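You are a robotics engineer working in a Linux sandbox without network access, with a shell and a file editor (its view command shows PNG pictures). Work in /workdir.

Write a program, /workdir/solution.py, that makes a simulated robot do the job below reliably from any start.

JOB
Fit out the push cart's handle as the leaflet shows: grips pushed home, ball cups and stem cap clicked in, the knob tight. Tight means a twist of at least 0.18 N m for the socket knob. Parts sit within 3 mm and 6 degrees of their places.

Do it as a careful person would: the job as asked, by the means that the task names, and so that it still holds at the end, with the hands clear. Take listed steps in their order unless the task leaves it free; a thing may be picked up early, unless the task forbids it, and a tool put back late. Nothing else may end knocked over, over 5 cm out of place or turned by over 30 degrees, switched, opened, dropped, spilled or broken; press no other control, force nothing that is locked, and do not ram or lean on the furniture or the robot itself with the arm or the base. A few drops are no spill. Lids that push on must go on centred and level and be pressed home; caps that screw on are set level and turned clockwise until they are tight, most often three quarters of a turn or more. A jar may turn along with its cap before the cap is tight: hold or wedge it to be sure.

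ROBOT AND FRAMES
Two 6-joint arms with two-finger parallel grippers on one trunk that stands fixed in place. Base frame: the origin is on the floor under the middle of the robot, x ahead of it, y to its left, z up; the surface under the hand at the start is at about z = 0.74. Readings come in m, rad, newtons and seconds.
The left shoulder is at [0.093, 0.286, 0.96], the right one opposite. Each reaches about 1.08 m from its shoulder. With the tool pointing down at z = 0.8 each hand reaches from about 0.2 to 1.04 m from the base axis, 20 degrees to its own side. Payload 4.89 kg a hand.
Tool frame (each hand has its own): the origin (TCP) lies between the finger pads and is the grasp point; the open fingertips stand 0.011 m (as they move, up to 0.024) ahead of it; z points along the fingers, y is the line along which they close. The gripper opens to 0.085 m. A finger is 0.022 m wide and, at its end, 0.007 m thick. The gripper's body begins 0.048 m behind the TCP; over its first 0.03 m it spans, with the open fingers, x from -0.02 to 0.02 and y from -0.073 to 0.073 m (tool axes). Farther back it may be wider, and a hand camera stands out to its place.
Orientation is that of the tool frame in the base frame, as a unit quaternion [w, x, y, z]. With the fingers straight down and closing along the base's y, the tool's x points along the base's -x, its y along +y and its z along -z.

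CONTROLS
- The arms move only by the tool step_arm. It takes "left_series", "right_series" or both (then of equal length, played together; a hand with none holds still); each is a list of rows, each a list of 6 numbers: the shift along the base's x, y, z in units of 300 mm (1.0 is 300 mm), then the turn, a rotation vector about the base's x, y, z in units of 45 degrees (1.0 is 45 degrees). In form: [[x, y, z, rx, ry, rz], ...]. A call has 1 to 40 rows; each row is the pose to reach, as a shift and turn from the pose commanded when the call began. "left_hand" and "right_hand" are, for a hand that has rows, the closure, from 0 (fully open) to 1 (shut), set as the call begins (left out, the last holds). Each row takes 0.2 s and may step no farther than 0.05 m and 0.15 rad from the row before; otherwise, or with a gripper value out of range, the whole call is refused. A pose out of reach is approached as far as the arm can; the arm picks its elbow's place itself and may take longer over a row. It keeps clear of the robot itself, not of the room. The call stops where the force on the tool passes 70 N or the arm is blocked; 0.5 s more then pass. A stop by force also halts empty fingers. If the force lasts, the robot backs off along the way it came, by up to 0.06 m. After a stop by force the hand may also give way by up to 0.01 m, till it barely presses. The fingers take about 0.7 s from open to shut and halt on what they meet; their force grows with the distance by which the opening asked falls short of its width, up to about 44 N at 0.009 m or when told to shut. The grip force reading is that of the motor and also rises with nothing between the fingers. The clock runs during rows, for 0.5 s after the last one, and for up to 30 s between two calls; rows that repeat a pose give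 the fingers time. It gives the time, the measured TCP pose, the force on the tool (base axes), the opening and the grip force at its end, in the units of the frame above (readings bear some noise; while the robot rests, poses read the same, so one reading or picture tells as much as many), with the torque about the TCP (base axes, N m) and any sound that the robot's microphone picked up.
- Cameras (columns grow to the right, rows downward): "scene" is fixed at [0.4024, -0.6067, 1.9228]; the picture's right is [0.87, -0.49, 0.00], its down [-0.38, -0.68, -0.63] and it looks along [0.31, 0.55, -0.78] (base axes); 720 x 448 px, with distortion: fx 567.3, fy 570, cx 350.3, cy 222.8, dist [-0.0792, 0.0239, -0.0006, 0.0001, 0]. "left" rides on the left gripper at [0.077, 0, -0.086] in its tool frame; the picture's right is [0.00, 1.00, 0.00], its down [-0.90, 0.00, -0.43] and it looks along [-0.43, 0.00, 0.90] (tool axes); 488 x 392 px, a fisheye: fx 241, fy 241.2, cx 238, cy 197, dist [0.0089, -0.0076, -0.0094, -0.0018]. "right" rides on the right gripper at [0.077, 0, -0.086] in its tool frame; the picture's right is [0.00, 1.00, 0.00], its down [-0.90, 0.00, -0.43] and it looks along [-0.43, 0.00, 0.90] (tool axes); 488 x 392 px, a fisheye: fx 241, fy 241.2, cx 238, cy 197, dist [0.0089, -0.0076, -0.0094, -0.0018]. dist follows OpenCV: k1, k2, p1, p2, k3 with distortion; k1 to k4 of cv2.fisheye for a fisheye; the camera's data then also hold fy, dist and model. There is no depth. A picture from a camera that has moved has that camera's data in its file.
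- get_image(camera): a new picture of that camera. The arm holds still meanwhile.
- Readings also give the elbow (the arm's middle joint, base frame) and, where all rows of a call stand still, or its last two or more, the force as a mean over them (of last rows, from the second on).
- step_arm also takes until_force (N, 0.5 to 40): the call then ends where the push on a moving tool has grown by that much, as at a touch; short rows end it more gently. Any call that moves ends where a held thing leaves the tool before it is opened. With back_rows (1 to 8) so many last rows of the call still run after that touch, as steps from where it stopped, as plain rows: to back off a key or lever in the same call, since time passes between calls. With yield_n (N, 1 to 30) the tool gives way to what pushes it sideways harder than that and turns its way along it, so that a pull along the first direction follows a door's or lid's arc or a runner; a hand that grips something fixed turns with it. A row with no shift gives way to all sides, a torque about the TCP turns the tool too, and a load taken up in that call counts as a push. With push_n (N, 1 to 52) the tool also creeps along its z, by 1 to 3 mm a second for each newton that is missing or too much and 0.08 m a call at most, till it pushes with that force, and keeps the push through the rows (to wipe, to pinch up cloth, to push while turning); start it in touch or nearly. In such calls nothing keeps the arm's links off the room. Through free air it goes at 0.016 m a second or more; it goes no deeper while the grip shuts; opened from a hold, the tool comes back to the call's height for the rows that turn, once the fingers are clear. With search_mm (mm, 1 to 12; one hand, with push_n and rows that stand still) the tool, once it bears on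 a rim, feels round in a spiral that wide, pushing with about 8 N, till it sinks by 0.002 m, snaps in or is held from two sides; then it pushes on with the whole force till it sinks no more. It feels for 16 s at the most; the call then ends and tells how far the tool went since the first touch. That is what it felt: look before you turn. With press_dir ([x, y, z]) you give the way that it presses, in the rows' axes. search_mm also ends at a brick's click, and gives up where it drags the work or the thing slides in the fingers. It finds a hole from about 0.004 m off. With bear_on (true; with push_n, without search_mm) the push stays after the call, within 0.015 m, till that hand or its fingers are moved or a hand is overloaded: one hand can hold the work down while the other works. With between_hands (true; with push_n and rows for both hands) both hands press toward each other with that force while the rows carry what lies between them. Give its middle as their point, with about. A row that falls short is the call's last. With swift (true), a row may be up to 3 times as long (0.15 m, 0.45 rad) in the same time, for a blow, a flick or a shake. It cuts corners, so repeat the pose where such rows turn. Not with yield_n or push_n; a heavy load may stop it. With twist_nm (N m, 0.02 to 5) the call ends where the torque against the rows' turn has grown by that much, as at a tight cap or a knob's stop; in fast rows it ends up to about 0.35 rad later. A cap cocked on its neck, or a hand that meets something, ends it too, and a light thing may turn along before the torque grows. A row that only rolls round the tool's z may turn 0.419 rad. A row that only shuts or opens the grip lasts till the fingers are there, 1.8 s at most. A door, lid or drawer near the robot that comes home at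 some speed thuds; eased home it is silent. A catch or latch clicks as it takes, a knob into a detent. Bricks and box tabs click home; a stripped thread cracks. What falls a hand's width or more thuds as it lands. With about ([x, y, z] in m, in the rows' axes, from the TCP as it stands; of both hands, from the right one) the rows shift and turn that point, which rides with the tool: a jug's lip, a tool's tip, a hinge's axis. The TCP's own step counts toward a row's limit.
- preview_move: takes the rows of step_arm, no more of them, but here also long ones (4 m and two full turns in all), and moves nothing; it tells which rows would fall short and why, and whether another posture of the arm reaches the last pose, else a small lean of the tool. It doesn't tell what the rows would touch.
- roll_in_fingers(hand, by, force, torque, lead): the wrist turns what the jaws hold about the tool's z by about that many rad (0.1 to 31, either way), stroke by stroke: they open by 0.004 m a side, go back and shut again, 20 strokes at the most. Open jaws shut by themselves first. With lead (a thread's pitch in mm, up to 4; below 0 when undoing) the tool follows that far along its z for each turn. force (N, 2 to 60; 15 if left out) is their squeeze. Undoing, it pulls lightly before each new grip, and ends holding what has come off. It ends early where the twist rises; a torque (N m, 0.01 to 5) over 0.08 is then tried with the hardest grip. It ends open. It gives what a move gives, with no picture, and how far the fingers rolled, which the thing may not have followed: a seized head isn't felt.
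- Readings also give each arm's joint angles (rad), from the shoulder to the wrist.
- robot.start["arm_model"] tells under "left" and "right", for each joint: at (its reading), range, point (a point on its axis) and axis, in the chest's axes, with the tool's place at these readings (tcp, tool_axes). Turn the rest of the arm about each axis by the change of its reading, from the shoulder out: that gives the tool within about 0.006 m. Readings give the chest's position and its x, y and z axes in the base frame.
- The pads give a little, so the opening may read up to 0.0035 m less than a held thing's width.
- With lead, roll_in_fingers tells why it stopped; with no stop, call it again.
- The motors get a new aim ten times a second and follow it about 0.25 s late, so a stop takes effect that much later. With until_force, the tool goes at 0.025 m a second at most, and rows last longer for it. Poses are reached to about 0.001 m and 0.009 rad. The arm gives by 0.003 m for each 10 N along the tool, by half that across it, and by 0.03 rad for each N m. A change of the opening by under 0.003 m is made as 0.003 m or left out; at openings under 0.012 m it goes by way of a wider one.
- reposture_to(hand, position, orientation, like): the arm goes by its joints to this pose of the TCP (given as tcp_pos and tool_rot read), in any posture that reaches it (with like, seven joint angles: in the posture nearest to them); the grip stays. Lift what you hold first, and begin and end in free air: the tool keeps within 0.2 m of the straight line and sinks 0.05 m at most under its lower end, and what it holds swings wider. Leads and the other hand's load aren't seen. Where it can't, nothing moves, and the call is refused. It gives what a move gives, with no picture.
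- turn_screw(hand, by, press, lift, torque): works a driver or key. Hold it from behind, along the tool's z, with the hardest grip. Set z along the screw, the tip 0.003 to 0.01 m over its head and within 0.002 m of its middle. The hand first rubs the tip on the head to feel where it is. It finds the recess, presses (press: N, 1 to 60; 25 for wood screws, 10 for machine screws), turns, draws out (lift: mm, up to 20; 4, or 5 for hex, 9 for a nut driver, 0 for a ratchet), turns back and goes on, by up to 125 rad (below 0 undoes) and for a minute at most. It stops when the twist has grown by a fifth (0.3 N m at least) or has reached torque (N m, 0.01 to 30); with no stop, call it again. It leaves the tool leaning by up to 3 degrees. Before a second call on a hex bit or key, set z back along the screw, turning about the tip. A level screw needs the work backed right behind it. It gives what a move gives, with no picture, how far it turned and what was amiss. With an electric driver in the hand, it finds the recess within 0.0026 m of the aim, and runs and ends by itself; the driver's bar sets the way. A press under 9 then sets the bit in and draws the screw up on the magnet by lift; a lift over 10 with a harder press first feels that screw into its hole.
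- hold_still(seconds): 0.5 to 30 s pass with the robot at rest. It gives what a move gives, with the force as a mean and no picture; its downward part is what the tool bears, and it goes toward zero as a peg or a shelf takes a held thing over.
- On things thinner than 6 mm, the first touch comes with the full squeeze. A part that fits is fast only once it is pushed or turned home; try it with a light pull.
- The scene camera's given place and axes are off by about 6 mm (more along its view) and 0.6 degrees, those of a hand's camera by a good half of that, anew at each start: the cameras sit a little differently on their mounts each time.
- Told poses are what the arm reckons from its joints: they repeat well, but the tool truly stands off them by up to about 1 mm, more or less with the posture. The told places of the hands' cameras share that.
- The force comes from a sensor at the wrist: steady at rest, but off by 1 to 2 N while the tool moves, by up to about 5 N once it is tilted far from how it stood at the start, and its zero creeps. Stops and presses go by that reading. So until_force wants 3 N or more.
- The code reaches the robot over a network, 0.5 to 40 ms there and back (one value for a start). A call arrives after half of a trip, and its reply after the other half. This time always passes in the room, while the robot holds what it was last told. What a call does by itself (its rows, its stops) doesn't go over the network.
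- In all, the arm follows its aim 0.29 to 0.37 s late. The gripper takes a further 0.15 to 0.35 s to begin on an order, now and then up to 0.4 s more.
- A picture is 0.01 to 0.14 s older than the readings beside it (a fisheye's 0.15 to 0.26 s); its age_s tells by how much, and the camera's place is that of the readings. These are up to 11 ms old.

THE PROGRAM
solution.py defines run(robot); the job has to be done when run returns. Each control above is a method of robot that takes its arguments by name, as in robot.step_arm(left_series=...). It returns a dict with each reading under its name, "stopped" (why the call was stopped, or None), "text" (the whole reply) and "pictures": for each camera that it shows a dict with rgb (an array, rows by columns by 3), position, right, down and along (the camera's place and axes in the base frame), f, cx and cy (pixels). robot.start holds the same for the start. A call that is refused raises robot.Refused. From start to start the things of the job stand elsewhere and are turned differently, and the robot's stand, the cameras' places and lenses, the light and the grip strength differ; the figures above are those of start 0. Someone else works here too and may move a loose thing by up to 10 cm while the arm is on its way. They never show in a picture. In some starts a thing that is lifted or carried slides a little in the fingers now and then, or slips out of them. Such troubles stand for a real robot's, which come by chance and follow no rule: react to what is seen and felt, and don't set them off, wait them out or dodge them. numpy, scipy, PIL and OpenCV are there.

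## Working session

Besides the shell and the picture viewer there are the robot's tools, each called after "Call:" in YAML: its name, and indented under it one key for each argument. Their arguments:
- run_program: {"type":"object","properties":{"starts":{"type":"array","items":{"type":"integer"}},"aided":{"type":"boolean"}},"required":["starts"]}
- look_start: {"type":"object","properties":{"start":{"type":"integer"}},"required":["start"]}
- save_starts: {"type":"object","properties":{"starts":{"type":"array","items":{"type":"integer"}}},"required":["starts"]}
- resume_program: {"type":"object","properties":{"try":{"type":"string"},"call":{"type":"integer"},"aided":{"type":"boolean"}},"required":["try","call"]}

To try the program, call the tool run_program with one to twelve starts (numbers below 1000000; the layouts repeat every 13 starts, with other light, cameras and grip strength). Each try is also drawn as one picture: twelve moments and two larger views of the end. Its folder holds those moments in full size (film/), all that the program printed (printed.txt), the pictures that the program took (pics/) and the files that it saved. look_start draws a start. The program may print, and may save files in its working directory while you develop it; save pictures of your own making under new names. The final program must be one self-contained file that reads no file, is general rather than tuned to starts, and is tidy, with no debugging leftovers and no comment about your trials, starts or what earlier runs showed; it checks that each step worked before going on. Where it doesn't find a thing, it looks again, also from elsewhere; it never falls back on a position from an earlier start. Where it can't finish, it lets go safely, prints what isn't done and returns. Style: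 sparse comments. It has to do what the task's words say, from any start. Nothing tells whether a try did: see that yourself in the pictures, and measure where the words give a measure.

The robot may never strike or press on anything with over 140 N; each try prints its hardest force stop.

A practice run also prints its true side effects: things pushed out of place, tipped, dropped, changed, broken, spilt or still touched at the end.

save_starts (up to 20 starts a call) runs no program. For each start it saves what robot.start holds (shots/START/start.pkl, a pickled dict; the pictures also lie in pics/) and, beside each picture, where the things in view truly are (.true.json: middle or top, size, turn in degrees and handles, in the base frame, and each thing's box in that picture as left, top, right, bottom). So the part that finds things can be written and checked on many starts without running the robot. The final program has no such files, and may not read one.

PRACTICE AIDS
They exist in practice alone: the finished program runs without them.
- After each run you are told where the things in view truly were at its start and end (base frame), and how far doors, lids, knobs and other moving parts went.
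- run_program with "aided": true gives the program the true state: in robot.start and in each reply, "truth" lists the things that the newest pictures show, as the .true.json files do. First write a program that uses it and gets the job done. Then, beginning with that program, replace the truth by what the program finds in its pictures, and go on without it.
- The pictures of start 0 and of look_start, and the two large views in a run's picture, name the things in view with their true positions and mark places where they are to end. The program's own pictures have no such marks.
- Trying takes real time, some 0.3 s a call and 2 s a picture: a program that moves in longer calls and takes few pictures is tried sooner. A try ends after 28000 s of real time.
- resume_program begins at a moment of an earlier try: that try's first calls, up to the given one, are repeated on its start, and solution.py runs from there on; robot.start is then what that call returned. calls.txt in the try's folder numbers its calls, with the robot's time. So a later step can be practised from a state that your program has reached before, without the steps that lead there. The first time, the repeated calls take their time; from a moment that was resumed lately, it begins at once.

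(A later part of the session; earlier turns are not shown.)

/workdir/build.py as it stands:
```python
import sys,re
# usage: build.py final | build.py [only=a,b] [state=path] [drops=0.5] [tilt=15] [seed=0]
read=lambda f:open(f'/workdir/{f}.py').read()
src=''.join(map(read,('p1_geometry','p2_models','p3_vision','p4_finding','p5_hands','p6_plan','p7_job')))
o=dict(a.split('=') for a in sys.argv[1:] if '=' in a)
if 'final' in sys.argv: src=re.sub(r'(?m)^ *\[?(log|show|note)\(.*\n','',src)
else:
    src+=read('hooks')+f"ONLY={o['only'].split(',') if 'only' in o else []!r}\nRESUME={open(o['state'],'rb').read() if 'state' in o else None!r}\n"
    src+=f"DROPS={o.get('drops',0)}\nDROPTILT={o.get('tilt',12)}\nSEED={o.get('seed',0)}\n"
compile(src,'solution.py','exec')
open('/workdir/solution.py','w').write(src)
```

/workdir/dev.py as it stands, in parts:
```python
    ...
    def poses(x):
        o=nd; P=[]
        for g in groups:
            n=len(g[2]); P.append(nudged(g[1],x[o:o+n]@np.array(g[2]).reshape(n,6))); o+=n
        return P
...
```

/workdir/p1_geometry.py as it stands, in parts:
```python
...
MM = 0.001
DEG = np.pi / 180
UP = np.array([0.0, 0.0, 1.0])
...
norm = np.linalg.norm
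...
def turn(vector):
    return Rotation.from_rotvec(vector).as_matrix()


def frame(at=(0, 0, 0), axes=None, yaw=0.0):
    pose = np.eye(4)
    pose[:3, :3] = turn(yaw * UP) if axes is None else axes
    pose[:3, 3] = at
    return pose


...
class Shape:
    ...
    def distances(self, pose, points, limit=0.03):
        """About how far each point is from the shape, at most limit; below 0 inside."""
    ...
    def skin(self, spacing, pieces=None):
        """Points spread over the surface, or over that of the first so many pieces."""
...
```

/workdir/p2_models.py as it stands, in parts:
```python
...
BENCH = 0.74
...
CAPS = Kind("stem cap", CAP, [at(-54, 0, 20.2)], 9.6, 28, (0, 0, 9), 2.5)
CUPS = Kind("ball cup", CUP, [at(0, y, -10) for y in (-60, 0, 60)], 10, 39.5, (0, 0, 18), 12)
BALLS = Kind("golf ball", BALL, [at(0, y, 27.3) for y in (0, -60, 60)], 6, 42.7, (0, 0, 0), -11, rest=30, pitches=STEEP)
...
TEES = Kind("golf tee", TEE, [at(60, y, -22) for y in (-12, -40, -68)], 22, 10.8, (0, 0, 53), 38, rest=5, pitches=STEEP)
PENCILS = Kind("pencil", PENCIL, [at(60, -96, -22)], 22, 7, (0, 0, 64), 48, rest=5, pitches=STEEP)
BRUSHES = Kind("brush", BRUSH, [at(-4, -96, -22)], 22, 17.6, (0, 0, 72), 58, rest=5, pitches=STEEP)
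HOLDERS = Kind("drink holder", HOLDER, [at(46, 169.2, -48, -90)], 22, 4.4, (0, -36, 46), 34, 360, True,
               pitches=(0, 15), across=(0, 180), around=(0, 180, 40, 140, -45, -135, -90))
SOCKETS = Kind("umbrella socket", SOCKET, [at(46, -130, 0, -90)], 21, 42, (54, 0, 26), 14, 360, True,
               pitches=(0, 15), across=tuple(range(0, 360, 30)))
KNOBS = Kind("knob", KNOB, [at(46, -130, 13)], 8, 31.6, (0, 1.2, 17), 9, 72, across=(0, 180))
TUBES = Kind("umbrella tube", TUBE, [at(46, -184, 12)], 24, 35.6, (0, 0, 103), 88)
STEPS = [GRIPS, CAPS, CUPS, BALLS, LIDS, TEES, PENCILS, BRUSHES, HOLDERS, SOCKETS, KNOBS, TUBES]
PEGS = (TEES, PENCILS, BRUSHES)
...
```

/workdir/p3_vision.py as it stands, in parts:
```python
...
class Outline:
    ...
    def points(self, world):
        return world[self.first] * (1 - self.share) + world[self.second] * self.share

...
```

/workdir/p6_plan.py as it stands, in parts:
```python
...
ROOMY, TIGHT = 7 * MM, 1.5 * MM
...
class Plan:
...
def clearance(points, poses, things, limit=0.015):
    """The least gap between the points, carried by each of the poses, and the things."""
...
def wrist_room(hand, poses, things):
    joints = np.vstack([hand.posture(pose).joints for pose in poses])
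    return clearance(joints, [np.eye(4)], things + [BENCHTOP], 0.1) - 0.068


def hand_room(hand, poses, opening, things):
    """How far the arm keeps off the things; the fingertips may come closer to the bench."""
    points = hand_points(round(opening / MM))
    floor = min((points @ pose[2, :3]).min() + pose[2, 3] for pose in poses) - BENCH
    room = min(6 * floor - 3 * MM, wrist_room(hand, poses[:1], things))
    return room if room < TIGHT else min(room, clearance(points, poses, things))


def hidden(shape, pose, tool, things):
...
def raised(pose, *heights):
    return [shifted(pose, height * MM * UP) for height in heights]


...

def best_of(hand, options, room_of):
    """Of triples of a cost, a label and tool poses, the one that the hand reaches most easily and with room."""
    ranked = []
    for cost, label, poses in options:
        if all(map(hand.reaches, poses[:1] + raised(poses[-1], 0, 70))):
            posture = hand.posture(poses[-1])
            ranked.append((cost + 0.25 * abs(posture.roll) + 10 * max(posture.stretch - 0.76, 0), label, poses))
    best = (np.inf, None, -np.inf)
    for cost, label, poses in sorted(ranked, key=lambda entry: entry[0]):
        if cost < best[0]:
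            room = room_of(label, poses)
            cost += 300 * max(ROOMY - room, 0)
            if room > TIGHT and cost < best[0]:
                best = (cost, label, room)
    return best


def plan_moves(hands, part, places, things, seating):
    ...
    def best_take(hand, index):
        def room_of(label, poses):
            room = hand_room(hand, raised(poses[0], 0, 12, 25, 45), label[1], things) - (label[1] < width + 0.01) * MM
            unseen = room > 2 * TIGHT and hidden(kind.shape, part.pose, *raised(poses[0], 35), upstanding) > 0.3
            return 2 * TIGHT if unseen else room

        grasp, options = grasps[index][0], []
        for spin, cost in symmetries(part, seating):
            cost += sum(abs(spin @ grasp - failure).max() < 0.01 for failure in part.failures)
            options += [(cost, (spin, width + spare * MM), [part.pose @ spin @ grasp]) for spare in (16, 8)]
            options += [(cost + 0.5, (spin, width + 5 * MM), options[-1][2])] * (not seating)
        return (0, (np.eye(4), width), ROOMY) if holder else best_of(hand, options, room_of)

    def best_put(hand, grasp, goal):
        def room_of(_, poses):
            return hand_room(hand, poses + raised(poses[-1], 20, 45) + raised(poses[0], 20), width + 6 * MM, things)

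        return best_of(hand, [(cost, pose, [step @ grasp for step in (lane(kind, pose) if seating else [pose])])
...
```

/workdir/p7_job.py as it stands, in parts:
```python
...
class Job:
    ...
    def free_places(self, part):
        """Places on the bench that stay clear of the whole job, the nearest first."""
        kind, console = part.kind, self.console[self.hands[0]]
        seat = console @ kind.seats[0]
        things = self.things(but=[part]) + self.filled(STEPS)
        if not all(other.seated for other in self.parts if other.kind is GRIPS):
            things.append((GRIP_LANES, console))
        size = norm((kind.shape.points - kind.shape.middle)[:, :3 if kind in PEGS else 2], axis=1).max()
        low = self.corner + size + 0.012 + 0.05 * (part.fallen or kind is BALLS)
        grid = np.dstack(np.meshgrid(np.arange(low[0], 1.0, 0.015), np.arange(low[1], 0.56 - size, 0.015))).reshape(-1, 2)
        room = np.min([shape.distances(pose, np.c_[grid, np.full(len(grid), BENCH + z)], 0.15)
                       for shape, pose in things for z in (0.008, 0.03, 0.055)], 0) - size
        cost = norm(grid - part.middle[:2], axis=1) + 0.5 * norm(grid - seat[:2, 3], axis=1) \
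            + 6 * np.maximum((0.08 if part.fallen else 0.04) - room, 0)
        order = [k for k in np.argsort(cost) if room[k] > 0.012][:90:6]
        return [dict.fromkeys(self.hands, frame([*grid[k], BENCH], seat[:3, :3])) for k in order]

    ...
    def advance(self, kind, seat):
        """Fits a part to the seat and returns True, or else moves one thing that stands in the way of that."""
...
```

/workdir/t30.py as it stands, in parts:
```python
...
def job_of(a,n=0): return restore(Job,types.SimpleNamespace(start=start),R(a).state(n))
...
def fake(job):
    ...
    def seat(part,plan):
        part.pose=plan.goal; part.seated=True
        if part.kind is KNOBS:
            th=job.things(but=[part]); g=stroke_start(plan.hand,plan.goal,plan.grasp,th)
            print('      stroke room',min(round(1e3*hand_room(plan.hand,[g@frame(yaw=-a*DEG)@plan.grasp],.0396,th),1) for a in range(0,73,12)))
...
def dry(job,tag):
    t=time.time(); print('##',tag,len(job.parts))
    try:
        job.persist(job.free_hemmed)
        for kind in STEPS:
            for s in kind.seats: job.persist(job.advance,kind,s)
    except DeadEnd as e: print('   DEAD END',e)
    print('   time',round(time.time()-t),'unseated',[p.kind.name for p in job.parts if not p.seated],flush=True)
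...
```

```bash
cd /workdir && cat > sub.py <<'E'
def sub(f,a,b,n=1):
    f={'1':'p1_geometry','2':'p2_models','3':'p3_vision','4':'p4_finding','5':'p5_hands','6':'p6_plan','7':'p7_job'}.get(str(f),f)
    f='/workdir/'+f+('' if f.endswith('.py') else '.py')
    s=open(f).read(); assert s.count(a)>=1,(f,a); open(f,'w').write(s.replace(a,b,n))
E
python3 - <<'E'
from sub import sub
sub(6,'''    room = min(6 * floor - 3 * MM, wrist_room(hand, poses[:1], things))
    return room if room < TIGHT else min(room, clearance(points, poses, things))''','''    room = min(6 * floor - 3 * MM, wrist_room(hand, poses[:1], things))
    for pose in poses:
        room = room if room < 0 else min(room, clearance(points, [pose], things))
    return room''')
sub(6,'def best_of(hand, options, room_of):','def best_of(hand, options, room_of, least=TIGHT):')
sub(6,'if room > TIGHT and cost < best[0]:','if room > least and cost < best[0]:')
sub(6,'if holder else best_of(hand, options, room_of)','if holder else best_of(hand, options, room_of, TIGHT * seating)')
sub(6,'''        def room_of(_, poses):
            return hand_room(hand, poses + raised(poses[-1], 20, 45) + raised(poses[0], 20), width + 6 * MM, things)
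''','''        def room_of(pose, poses):
            room = hand_room(hand, poses + raised(poses[-1], 20, 45) + raised(poses[0], 20), width + 6 * MM, things)
            return room if seating else min(room, clearance(kind.shape.skin(4 * MM), [pose], things) - 4 * MM)
''')
sub(7,'''        size = norm((kind.shape.points - kind.shape.middle)[:, :3 if kind in PEGS else 2], axis=1).max()
        low = self.corner + size + 0.012 + 0.05 * (part.fallen or kind is BALLS)
        grid = np.dstack(np.meshgrid(np.arange(low[0], 1.0, 0.015), np.arange(low[1], 0.56 - size, 0.015))).reshape(-1, 2)
        room = np.min([shape.distances(pose, np.c_[grid, np.full(len(grid), BENCH + z)], 0.15)
                       for shape, pose in things for z in (0.008, 0.03, 0.055)], 0) - size
''','''        length, size = [kind.shape.radius] * 2 if kind in PEGS else np.ptp(kind.shape.points[:, :2], axis=0) / 2
        low = self.corner + [size, length] + 0.02 + 0.05 * (part.fallen or kind is BALLS)
        grid = np.dstack(np.meshgrid(np.arange(low[0], 1.0, 0.015), np.arange(low[1], 0.56 - length, 0.015))).reshape(-1, 2)
        body = [end * (length - size) * seat[:3, 0] + (BENCH + z) * UP for end in (-1, 1) for z in (0.008, 0.03, 0.055)]
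        room = np.min([shape.distances(pose, np.c_[grid, np.zeros(len(grid))] + point, 0.15)
                       for shape, pose in things for point in body], 0) - size
''')
E
cat > t39.py <<'E'
__name__='x'
exec(open('t30.py').read())
def log(*a): print('   >',*a,flush=True)
rng=np.random.default_rng(int(sys.argv[1]))
for kind,tilt in ((TEES,86),(PENCILS,90),(BRUSHES,88),(TUBES,88),(CUPS,180),(CUPS,51),(CAPS,90),(CAPS,180),(KNOBS,66),(KNOBS,180),(HOLDERS,90),(SOCKETS,180)):
    job=fake(job_of('012_6')); C=job.console[job.hands[0]]
    for k in STEPS[:STEPS.index(kind)]:
        for p,s in zip([p for p in job.parts if p.kind is k],k.seats): p.pose=C@s; p.seated=True
    part=[p for p in job.parts if p.kind is kind][0]
    ax=turn(rng.uniform(0,6.3)*UP)@turn([0,tilt*DEG,0])@turn(np.pi*UP*(kind is HOLDERS))
    while 1:
        xy=np.array([rng.uniform(.75,.95),rng.uniform(-.2,-.03) if STEPS.index(kind)>4 and kind is not HOLDERS else rng.uniform(.2,.4)])
        part.pose=frame([*(xy-(ax@kind.shape.middle)[:2]),BENCH-(kind.shape.points@ax[2]).min()],ax)
        if clearance(kind.shape.skin(.004),[part.pose],job.things(but=[part]))>.004: break
    part.strayed=True; t=time.time(); print('##',kind.name,tilt,xy,round(np.degrees(np.arctan2(ax[1,2],ax[0,2]))))
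    try:
        for _ in range(5):
            if job.advance(kind,kind.seats[0]): break
    except DeadEnd as e: print('   DEAD END',e)
    print('   time',round(time.time()-t),part.seated,flush=True)
E
export OMP_NUM_THREADS=1; (python3 t39.py 1 > v/o1.txt 2>&1 & python3 t39.py 2 > v/o2.txt 2>&1; wait; cat v/o1.txt v/o2.txt)
```

```text
## golf tee 86 [ 0.8347 -0.0593] -175
   > ===== golf tee right 9.2 0.97 [-15, -15]
   time 1 False
## pencil 90 [ 0.8159 -0.066 ] 148
   DEAD END there is no way to get at the pencil
   time 1 False
## brush 88 [ 0.8025 -0.0724] 109
   DEAD END there is no way to get at the brush
   time 1 False
## umbrella tube 88 [ 0.8532 -0.1803] 101
   DEAD END there is no way to get at the umbrella tube
   time 1 False
p6_plan:102: RuntimeWarning: invalid value encountered in arccos
## ball cup 180 [0.9053 0.3226] -135
   > ===== aside ball cup left 8.7 [0.8588 0.3669 0.76  ] [45, -45]
   > ===== aside ball cup left 15.0 [0.8588 0.3669 0.76  ] [-5, -5]
   > ===== aside ball cup left 15.0 [0.8588 0.3669 0.76  ] [-5, -5]
   > ===== aside ball cup left 15.0 [0.8588 0.3669 0.76  ] [-5, -5]
   > ===== aside ball cup left 15.0 [0.8588 0.3669 0.76  ] [-5, -5]
   time 1 False
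## ball cup 51 [0.7579 0.3057] -29
   > ===== aside ball cup left 7.7 [0.7388 0.3219 0.76  ] [-40, -1]
   > ===== aside ball cup left 15.0 [0.75  0.322 0.74 ] [40, -50]
   > ===== ball cup left 14.3 1.25 [0, 0]
   time 2 True
## stem cap 90 [0.9205 0.3186] 166
   > ===== aside stem cap left 12.9 [0.8637 0.3757 0.74  ] [-40, 50]
   > ===== stem cap left 15.0 1.22 [0, 0]
   time 2 True
## stem cap 180 [0.918  0.3019] 94
   DEAD END there is no way to get at the stem cap
   time 10 False
## knob 66 [ 0.9139 -0.0838] -176
   > ===== aside knob right 1.7 [ 0.837  -0.1763  0.74  ] [-5, 61]
   > ===== knob right 15.0 0.84 [0, 0]
      stroke room 1.8
   time 1 True
## knob 180 [ 0.7883 -0.0636] -76
   DEAD END there is no way to get at the knob
   time 1 False
## drink holder 90 [0.7663 0.371 ] 69
   > ===== aside drink holder left 15.0 [0.753 0.4   0.74 ] [-55, 35]
   > ===== drink holder left 15.0 0.65 [0, 0]
   time 1 True
## umbrella socket 180 [ 0.8048 -0.1988] -49
   DEAD END there is no way to get at the umbrella socket
   time 1 False
## golf tee 86 [ 0.8097 -0.0616] 94
   > ===== golf tee right 9.2 0.97 [-15, -15]
   time 1 False
## pencil 90 [ 0.87   -0.0761] 33
   DEAD END there is no way to get at the pencil
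   time 0 False
## brush 88 [ 0.8815 -0.1044] 68
   DEAD END there is no way to get at the brush
   time 0 False
## umbrella tube 88 [ 0.7714 -0.1822] 54
   DEAD END there is no way to get at the umbrella tube
   time 0 False
## ball cup 180 [0.9269 0.336 ] 73
   > ===== aside ball cup left 12.1 [0.8588 0.3669 0.76  ] [45, -45]
   > ===== aside ball cup left 15.0 [0.8588 0.367  0.76  ] [0, 0]
   > ===== aside ball cup left 15.0 [0.8588 0.367  0.76  ] [0, 0]
   > ===== aside ball cup left 15.0 [0.8588 0.367  0.76  ] [0, 0]
   > ===== aside ball cup left 15.0 [0.8588 0.367  0.76  ] [0, 0]
   time 1 False
## ball cup 51 [0.8789 0.2813] -53
   > ===== aside ball cup left 7.7 [0.75  0.322 0.74 ] [10, -41]
   > ===== ball cup left 14.3 1.25 [0, 0]
   time 1 True
## stem cap 90 [0.8687 0.3724] -174
   > ===== aside stem cap left 7.1 [0.8637 0.3757 0.74  ] [-35, 55]
   > ===== stem cap left 15.0 1.22 [0, 0]
   time 2 True
p6_plan:102: RuntimeWarning: invalid value encountered in arccos
## stem cap 180 [0.9284 0.3227] 158
   DEAD END there is no way to get at the stem cap
   time 9 False
## knob 66 [ 0.7932 -0.1829] -61
   > ===== aside knob right 4.3 [ 0.837  -0.1916  0.74  ] [40, -26]
   > ===== knob right 15.0 0.78 [0, 0]
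      stroke room 1.8
   time 1 True
## knob 180 [ 0.8904 -0.1224] 14
   DEAD END there is no way to get at the knob
   time 1 False
## drink holder 90 [0.917 0.277] -36
   DEAD END there is no way to get at the drink holder
   time 0 False
## umbrella socket 180 [ 0.8314 -0.1667] -9
   DEAD END there is no way to get at the umbrella socket
   time 1 False
```

```bash
cd /workdir && wc -l p*.py hooks.py build.py && cat p1_geometry.py && cat p2*.py
```

```text
  178 p1_geometry.py
  138 p2_models.py
  279 p3_vision.py
  252 p4_finding.py
  173 p5_hands.py
  236 p6_plan.py
  524 p7_job.py
   98 hooks.py
   11 build.py
 1889 total
"""Fits out the push cart's handle console, step by step as its leaflet shows."""
import itertools
from contextlib import suppress
from dataclasses import dataclass, field
from functools import cached_property, lru_cache

import cv2
import numpy as np
from scipy.ndimage import gaussian_filter, gaussian_filter1d, map_coordinates, maximum_filter
from scipy.optimize import least_squares
from scipy.spatial import ConvexHull
from scipy.spatial.transform import Rotation

MM = 0.001
DEG = np.pi / 180
UP = np.array([0.0, 0.0, 1.0])
inv = np.linalg.inv
norm = np.linalg.norm


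# ---------------------------------------------------------------- geometry

def turn(vector):
    return Rotation.from_rotvec(vector).as_matrix()


def frame(at=(0, 0, 0), axes=None, yaw=0.0):
    pose = np.eye(4)
    pose[:3, :3] = turn(yaw * UP) if axes is None else axes
    pose[:3, 3] = at
    return pose


def carry(pose, points):
    return np.asarray(points) @ pose[:3, :3].T + pose[:3, 3]


def shifted(pose, shift):
    return frame(pose[:3, 3] + shift, pose[:3, :3])


def nudged(pose, step):
    """The pose shifted by step[:3] and turned about its own origin by step[3:]."""
    return frame(pose[:3, 3] + step[:3], turn(step[3:]) @ pose[:3, :3])


def between(start, end):
    """The step that nudges start into end."""
    return np.r_[end[:3, 3] - start[:3, 3], Rotation.from_matrix(end[:3, :3] @ start[:3, :3].T).as_rotvec()]


def swing(source, target):
    """The least turn, as a vector, that takes one direction into another."""
    axis = np.cross(source, target)
    return unit(axis) * np.arctan2(norm(axis), source @ target)


def yaw_of(pose):
    return np.arctan2(pose[1, 0], pose[0, 0])


def wrap(angle, period=2 * np.pi):
    return (angle + period / 2) % period - period / 2


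def unit(vector):
    return vector / (norm(vector, axis=-1, keepdims=True) + 1e-12)


def heading(angle):
    return np.array([np.cos(angle), np.sin(angle), 0.0])


def circle(radius, z, x=0, y=0, count=40):
    angle = np.arange(count) * 2 * np.pi / count
    return np.c_[x + radius * np.cos(angle), y + radius * np.sin(angle), np.full(count, z)]


def oblong(x0, x1, y0, y1, z, corner=0):
    if not corner:
        return np.array([[x1, y1, z], [x0, y1, z], [x0, y0, z], [x1, y0, z]], float)
    centres = oblong(x0 + corner, x1 - corner, y0 + corner, y1 - corner, z)
    return np.array([centre + corner * heading((k + j / 4) * np.pi / 2)
                     for k, centre in enumerate(centres) for j in range(5)])


def lathe(*profile, x=0, y=0):
    return np.vstack([circle(radius, z, x, y) for radius, z in profile])


def rod(radius, z0, z1, bevel=0.0, x=0, y=0):
    if not bevel:
        return lathe((radius, z0), (radius, z1), x=x, y=y)
    return lathe((radius - bevel, z0), (radius, z0 + bevel), (radius, z1 - bevel),
                 (radius - bevel, z1), x=x, y=y)


def slab(x0, x1, y0, y1, z0, z1, corner=0, bevel=0.0):
    layers = [(bevel, z0), (0, z0 + bevel), (0, z1 - bevel), (bevel, z1)] if bevel else [(0, z0), (0, z1)]
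    return np.vstack([oblong(x0 + d, x1 - d, y0 + d, y1 - d, z, max(corner - d, 0.1) if corner else 0)
                      for d, z in layers])


def sphere(radius, count=900):
    z = (np.arange(count) + 0.5) / count * 2 - 1
    angle = np.arange(count) * np.pi * (3 - np.sqrt(5))
    return radius * np.c_[np.sqrt(1 - z * z) * np.cos(angle), np.sqrt(1 - z * z) * np.sin(angle), z]


class Shape:
    """Convex pieces and flat closed rims (anticlockwise, seen from outside), given in mm."""

    def __init__(self, pieces, rims=(), colour=None):
        loops = [np.asarray(points, float) * MM for points in list(pieces) + list(rims)]
        ends = np.cumsum([len(points) for points in loops])
        spans = [np.arange(end - len(points), end) for end, points in zip(ends, loops)]
        self.points = np.vstack(loops)
        self.pieces, self.rims = spans[:len(pieces)], spans[len(pieces):]
        self.colour = colour
        self.planes = [self._faces(points) for points in loops[:len(pieces)]]
        self.boxes = [(points.min(0), points.max(0)) for points in loops[:len(pieces)]]
        self.middle = (self.points.min(0) + self.points.max(0)) / 2
        self.radius = norm(self.points - self.middle, axis=1).max()

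    @staticmethod
    def _faces(points):
        normals = ConvexHull(points).equations[:, :3]
        normals = normals[np.unique(np.round(normals * 3), axis=0, return_index=True)[1]]
        normals = np.vstack([normals, np.eye(3), -np.eye(3)])
        return np.c_[normals, -(points @ normals.T).max(0)]

    def distances(self, pose, points, limit=0.03):
        """About how far each point is from the shape, at most limit; below 0 inside."""
        local = (points - pose[:3, 3]) @ pose[:3, :3]
        found = np.full(len(points), limit)
        close = np.flatnonzero(norm(local - self.middle, axis=1) < self.radius + limit)
        for planes, (low, high) in zip(self.planes, self.boxes):
            near = close[((local[close] > low - limit) & (local[close] < high + limit)).all(1)]
            found[near] = np.minimum(found[near], (local[near] @ planes[:, :3].T + planes[:, 3]).max(1))
        return found

    @lru_cache(maxsize=64)
    def skin(self, spacing, pieces=None):
        """Points spread over the surface, or over that of the first so many pieces."""
        found = []
        for piece in self.pieces[:pieces]:
            for a, b, c in self.points[piece][ConvexHull(self.points[piece]).simplices]:
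                count = int(max(norm(a - b), norm(b - c), norm(c - a)) / spacing * 1.5) + 1
                u, v = np.tril_indices(count + 1)
                found.append(a + np.outer(u, b - a) / count + np.outer(v, c - b) / count)
        found = np.vstack(found)
        outermost = found[np.argsort(-norm(found - self.middle, axis=1))]
        return outermost[np.unique(np.round(outermost / spacing), axis=0, return_index=True)[1]]

    @cached_property
    def core(self):
        """Points well inside the first piece, which bears the shape's colour."""
        points = self.points[self.pieces[0]]
        picks = np.random.default_rng(0).integers(len(points), size=(2, 120))
        mix = np.linspace(0, 1, 120)[:, None]
        return 0.8 * (mix * points[picks[0]] + (1 - mix) * points[picks[1]]) + 0.2 * points.mean(0)

    def pierced(self, pose, eye, points, reach=1.0, skip=None):
        """Which sight lines from the eye, up to reach times as far as the points, pass through the shape."""
        start = (eye - pose[:3, 3]) @ pose[:3, :3]
        rays = (points - eye) @ pose[:3, :3]
        hit = np.zeros(len(points), bool)
        if not (norm(np.cross(unit(rays), self.middle - start), axis=1) < self.radius).any():
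            return hit
        for index, planes in enumerate(self.planes):
            height = planes[:, :3] @ start + planes[:, 3]
            slope = rays @ planes[:, :3].T + 1e-12
            cut = -height / slope
            enter = np.where(slope < 0, cut, 0).max(1)
            leave = np.where(slope > 0, cut, np.inf).min(1)
            hit |= (enter < np.minimum(leave, reach)) & (True if skip is None else skip != index)
        return hit


# ---------------------------------------------------------------- the gripper

def finger_joints(opening):
    """In mm, in the tool's y and z: the pad's face and tip, and the joints of one finger's links."""
    face = opening / MM / 2
    knuckle = np.array([face + 7.5, -77.5 + np.sqrt(57.5 ** 2 - (face - 5.7) ** 2)])
    swing = np.arcsin(37 / 57.5) - np.arcsin((face - 5.7) / 57.5)
    crank = np.array([30.6, -83.5]) + 31.8 * np.array([np.cos(swing - 0.13), np.sin(swing - 0.13)])
    return face, knuckle[1] + 44.5, knuckle, knuckle + [18, -6.5], crank


def finger_shape(opening):
    face, tip, knuckle, heel, crank = finger_joints(opening)

    def link(half_width, *joints):
        return np.array([[x, y + 6.5 * np.cos(a), z + 6.5 * np.sin(a)] for x in (-half_width, half_width)
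                         for y, z in joints for a in np.arange(8) * np.pi / 4])

    side = [slab(-11, 11, face, face + 7.5, tip - 37.5, tip),
            slab(-7.5, 7.5, face + 7, face + 14, tip - 42, tip - 10),
            link(13.5, knuckle, heel), link(19.5, (13.2, -77.5), knuckle), link(13.5, heel, crank),
            link(13.5, crank, (30.6, -83.5))]
    return Shape(side + [points * [1, -1, 1] for points in side] + [slab(-37, 37, -37, 37, -150, -65, 25)])


@lru_cache(maxsize=None)
def hand_points(opening_mm):
    """The surface of the gripper, its camera and the wrist."""
    fingers = finger_shape(opening_mm * MM)
    fine, coarse = fingers.skin(3.5 * MM), fingers.skin(7 * MM)
    bulk = Shape([slab(30, 100, -24, 24, -135, -72), rod(45, -300, -140)]).skin(12 * MM)
    return np.vstack([fine[fine[:, 2] > -20 * MM], coarse[coarse[:, 2] <= -20 * MM], bulk])


# ---------------------------------------------------------------- the console
# Its frame: the middle cup hole on its top face; x away from the bar, y along the bar.

BENCH = 0.74
DECK = BENCH + 50 * MM
BAR_X, BAR_Z, BAR_END, COLLAR = -56, 3.6, 158.2, 56


def along_bar(points):
    return points[:, [0, 2, 1]] + [BAR_X, 0, BAR_Z]


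CONSOLE = Shape(
    [slab(-26, 86, -110, 110, -26, 0, 11.5), slab(20.2, 72, -206.2, -90, -26, 0, 11.5),
     slab(28.2, 63.8, 100, 130.3, -26, 0, 3), slab(-74, -26, -23, 23, -14.4, 20.2, 3, 1.5),
     along_bar(rod(11, -BAR_END, BAR_END, 1.5)), along_bar(rod(15.7, COLLAR - 4, COLLAR)),
     along_bar(rod(15.7, -COLLAR, 4 - COLLAR))],
    [circle(12.7, 0, 0, y) for y in (-60, 0, 60)] + [circle(2.75, 0, 60, y) for y in (-12, -40, -68)]
    + [circle(6.7, 0, -4, -96), circle(4, 0, 60, -96), oblong(35.6, 78.2, 9.7, 100.4, 0),
       oblong(35.5, 56.6, 115.7, 126.8, 0)], "grey")


# ---------------------------------------------------------------- the parts

def star(radius, z):
    angle = np.arange(60) * np.pi / 30
    spoke = radius + 1.7 * np.sin(5 * angle)
    return np.c_[spoke * np.cos(angle), spoke * np.sin(angle), np.full(60, z)]


def sleeve(squash=1.0):
    size = np.array([1, squash, 1])
    return Shape([rod(16.7, -50, 50, 1.7)[:, [2, 0, 1]] * size],
                 [circle(11.5, 50)[:, [2, 0, 1]] * size, circle(11.5, -50)[::-1, [2, 0, 1]] * size], "dark")


GRIP = sleeve()
CAP = Shape([rod(13.7, 0, 14.1, 0.8)], [circle(12.9, 14.4), circle(4.8, 0)[::-1]], "red")
CUP = Shape([rod(20, 9.8, 22.4, 1), rod(12, 0, 11, 0.8)], [circle(15, 22.4), circle(11.5, 0)[::-1]], "green")
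BALL = Shape([sphere(21.4)], [], "white")
LID = Shape([slab(-49, 49, -25, 25, 6.3, 10, 3), slab(-45, 45, -21, 21, 0, 7), slab(-20, 20, -5, 5, 9, 24, 1)],
            [oblong(-49, 49, -25, 25, 10, 3), oblong(-19.8, 19.8, -4.7, 4.7, 23.8)], "blue")
TEE = Shape([lathe((0.8, 0), (2.1, 6), (2.1, 45)), lathe((2.1, 44), (5.4, 53), (5.4, 54))], [], "orange")
PENCIL = Shape([rod(3.2, 0, 74), lathe((3.2, 73.5), (0.5, 88))], [], "yellow")
BRUSH = Shape([rod(5.8, 0, 52), rod(5.8, 51, 69), rod(8.7, 68, 77), rod(8.1, 76, 96)], [], "blue")
HOLDER = Shape([rod(38, 0, 55.8, 0.6), slab(36, 53, -9.8, 9.8, 48, 55.8), slab(43, 53, -9.8, 9.8, 26, 50)],
               [circle(35.3, 55.8)], "dark")
HOOK = Shape([slab(37, 53, -9.7, 9.7, 53, 56)], [], "grey")
SOCKET = Shape([np.vstack([rod(14.1, 0, 12, 0.6), rod(20.9, 0, 12, 0.6, 54)]), rod(20.9, 0, 35, 0.3, 54)],
               [circle(15.35, 35, 54), circle(4.3, 12), circle(3.4, 12, 22)], "red")
KNOB = Shape([np.vstack([star(15.1, 11), star(15.1, 20.1), star(12.9, 22.4)]), rod(10.1, 0, 12)],
             [star(15.3, 20.3), circle(9.8, 0)[::-1]], "dark")
TUBE = Shape([rod(14.85, 0, 100, 1), rod(17.7, 96, 110.6, 1.3)], [circle(12.9, 110.7)], "dark")
BOARD = Shape([slab(-78, 92, -97, 97, -50, -40), slab(-22, 82, -60, 60, -41, -25)])
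BENCHTOP = (Shape([slab(400, 1500, -800, 1200, -50, 0)]), frame(BENCH * UP))
STUDS = Shape([rod(4.5, 20, 30, x=-54), rod(3.5, 0, 21, x=46, y=-130), rod(3, 0, 10, x=46, y=-152)])


def at(x, y, z, yaw=0):
    return frame(np.array([x, y, z]) * MM, yaw=yaw * DEG)


@dataclass(eq=False)
class Kind:
    """A sort of part. Lengths are in mm, angles in degrees; heights count from the part's origin."""
    name: str
    shape: Shape
    seats: list
    entry: float             # its way from the mouth of its seat to home
    width: float             # what the jaws close on
    hold: tuple              # the middle of that
    tip: float               # the lowest that the fingertips may come
    period: float = 0        # the turn after which it looks the same; 0 if it is round
    keyed: bool = False      # whether it has to be turned one way in its seat
    rest: float = 0          # its height over the bench as it is laid out
    pitches: tuple = (0, 15, 30)
    across: tuple = (0,)     # the ways that the hand may head
    around: tuple = (0,)     # turns of the whole grasp about the part's axis
    along: tuple = (0,)      # shifts of the whole grasp along the part's x


STEEP = (0, 15, 25, 35, 45)
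SUNK = Shape([rod(30, 0, 19)])
GRIPS = Kind("foam grip", GRIP, [at(BAR_X, side * (COLLAR + 50), BAR_Z, -90 * side) for side in (1, -1)],
             BAR_END - COLLAR, 33, (-20, 0, 0), -12, 180, True, rest=16.5, pitches=(0, 15, -15), across=(0, 180),
             along=(0, -14, 18))
CAPS = Kind("stem cap", CAP, [at(-54, 0, 20.2)], 9.6, 28, (0, 0, 9), 2.5)
CUPS = Kind("ball cup", CUP, [at(0, y, -10) for y in (-60, 0, 60)], 10, 39.5, (0, 0, 18), 12)
BALLS = Kind("golf ball", BALL, [at(0, y, 27.3) for y in (0, -60, 60)], 6, 42.7, (0, 0, 0), -11, rest=30, pitches=STEEP)
LIDS = Kind("lid", LID, [at(57, 55, -6.5, 90)], 6.5, 10, (0, 0, 19), 12, 180, True, across=(0, 180))
TEES = Kind("golf tee", TEE, [at(60, y, -22) for y in (-12, -40, -68)], 22, 10.8, (0, 0, 53), 38, rest=5, pitches=STEEP)
PENCILS = Kind("pencil", PENCIL, [at(60, -96, -22)], 22, 7, (0, 0, 64), 48, rest=5, pitches=STEEP)
BRUSHES = Kind("brush", BRUSH, [at(-4, -96, -22)], 22, 17.6, (0, 0, 72), 58, rest=5, pitches=STEEP)
HOLDERS = Kind("drink holder", HOLDER, [at(46, 169.2, -48, -90)], 22, 4.4, (0, -36, 46), 34, 360, True,
               pitches=(0, 15), across=(0, 180), around=(0, 180, 40, 140, -45, -135, -90))
SOCKETS = Kind("umbrella socket", SOCKET, [at(46, -130, 0, -90)], 21, 42, (54, 0, 26), 14, 360, True,
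               pitches=(0, 15), across=tuple(range(0, 360, 30)))
KNOBS = Kind("knob", KNOB, [at(46, -130, 13)], 8, 31.6, (0, 1.2, 17), 9, 72, across=(0, 180))
TUBES = Kind("umbrella tube", TUBE, [at(46, -184, 12)], 24, 35.6, (0, 0, 103), 88)
STEPS = [GRIPS, CAPS, CUPS, BALLS, LIDS, TEES, PENCILS, BRUSHES, HOLDERS, SOCKETS, KNOBS, TUBES]
PEGS = (TEES, PENCILS, BRUSHES)
RACKED = PEGS + (BALLS,)
SQUAT = (CAPS, CUPS, SOCKETS, KNOBS)
```

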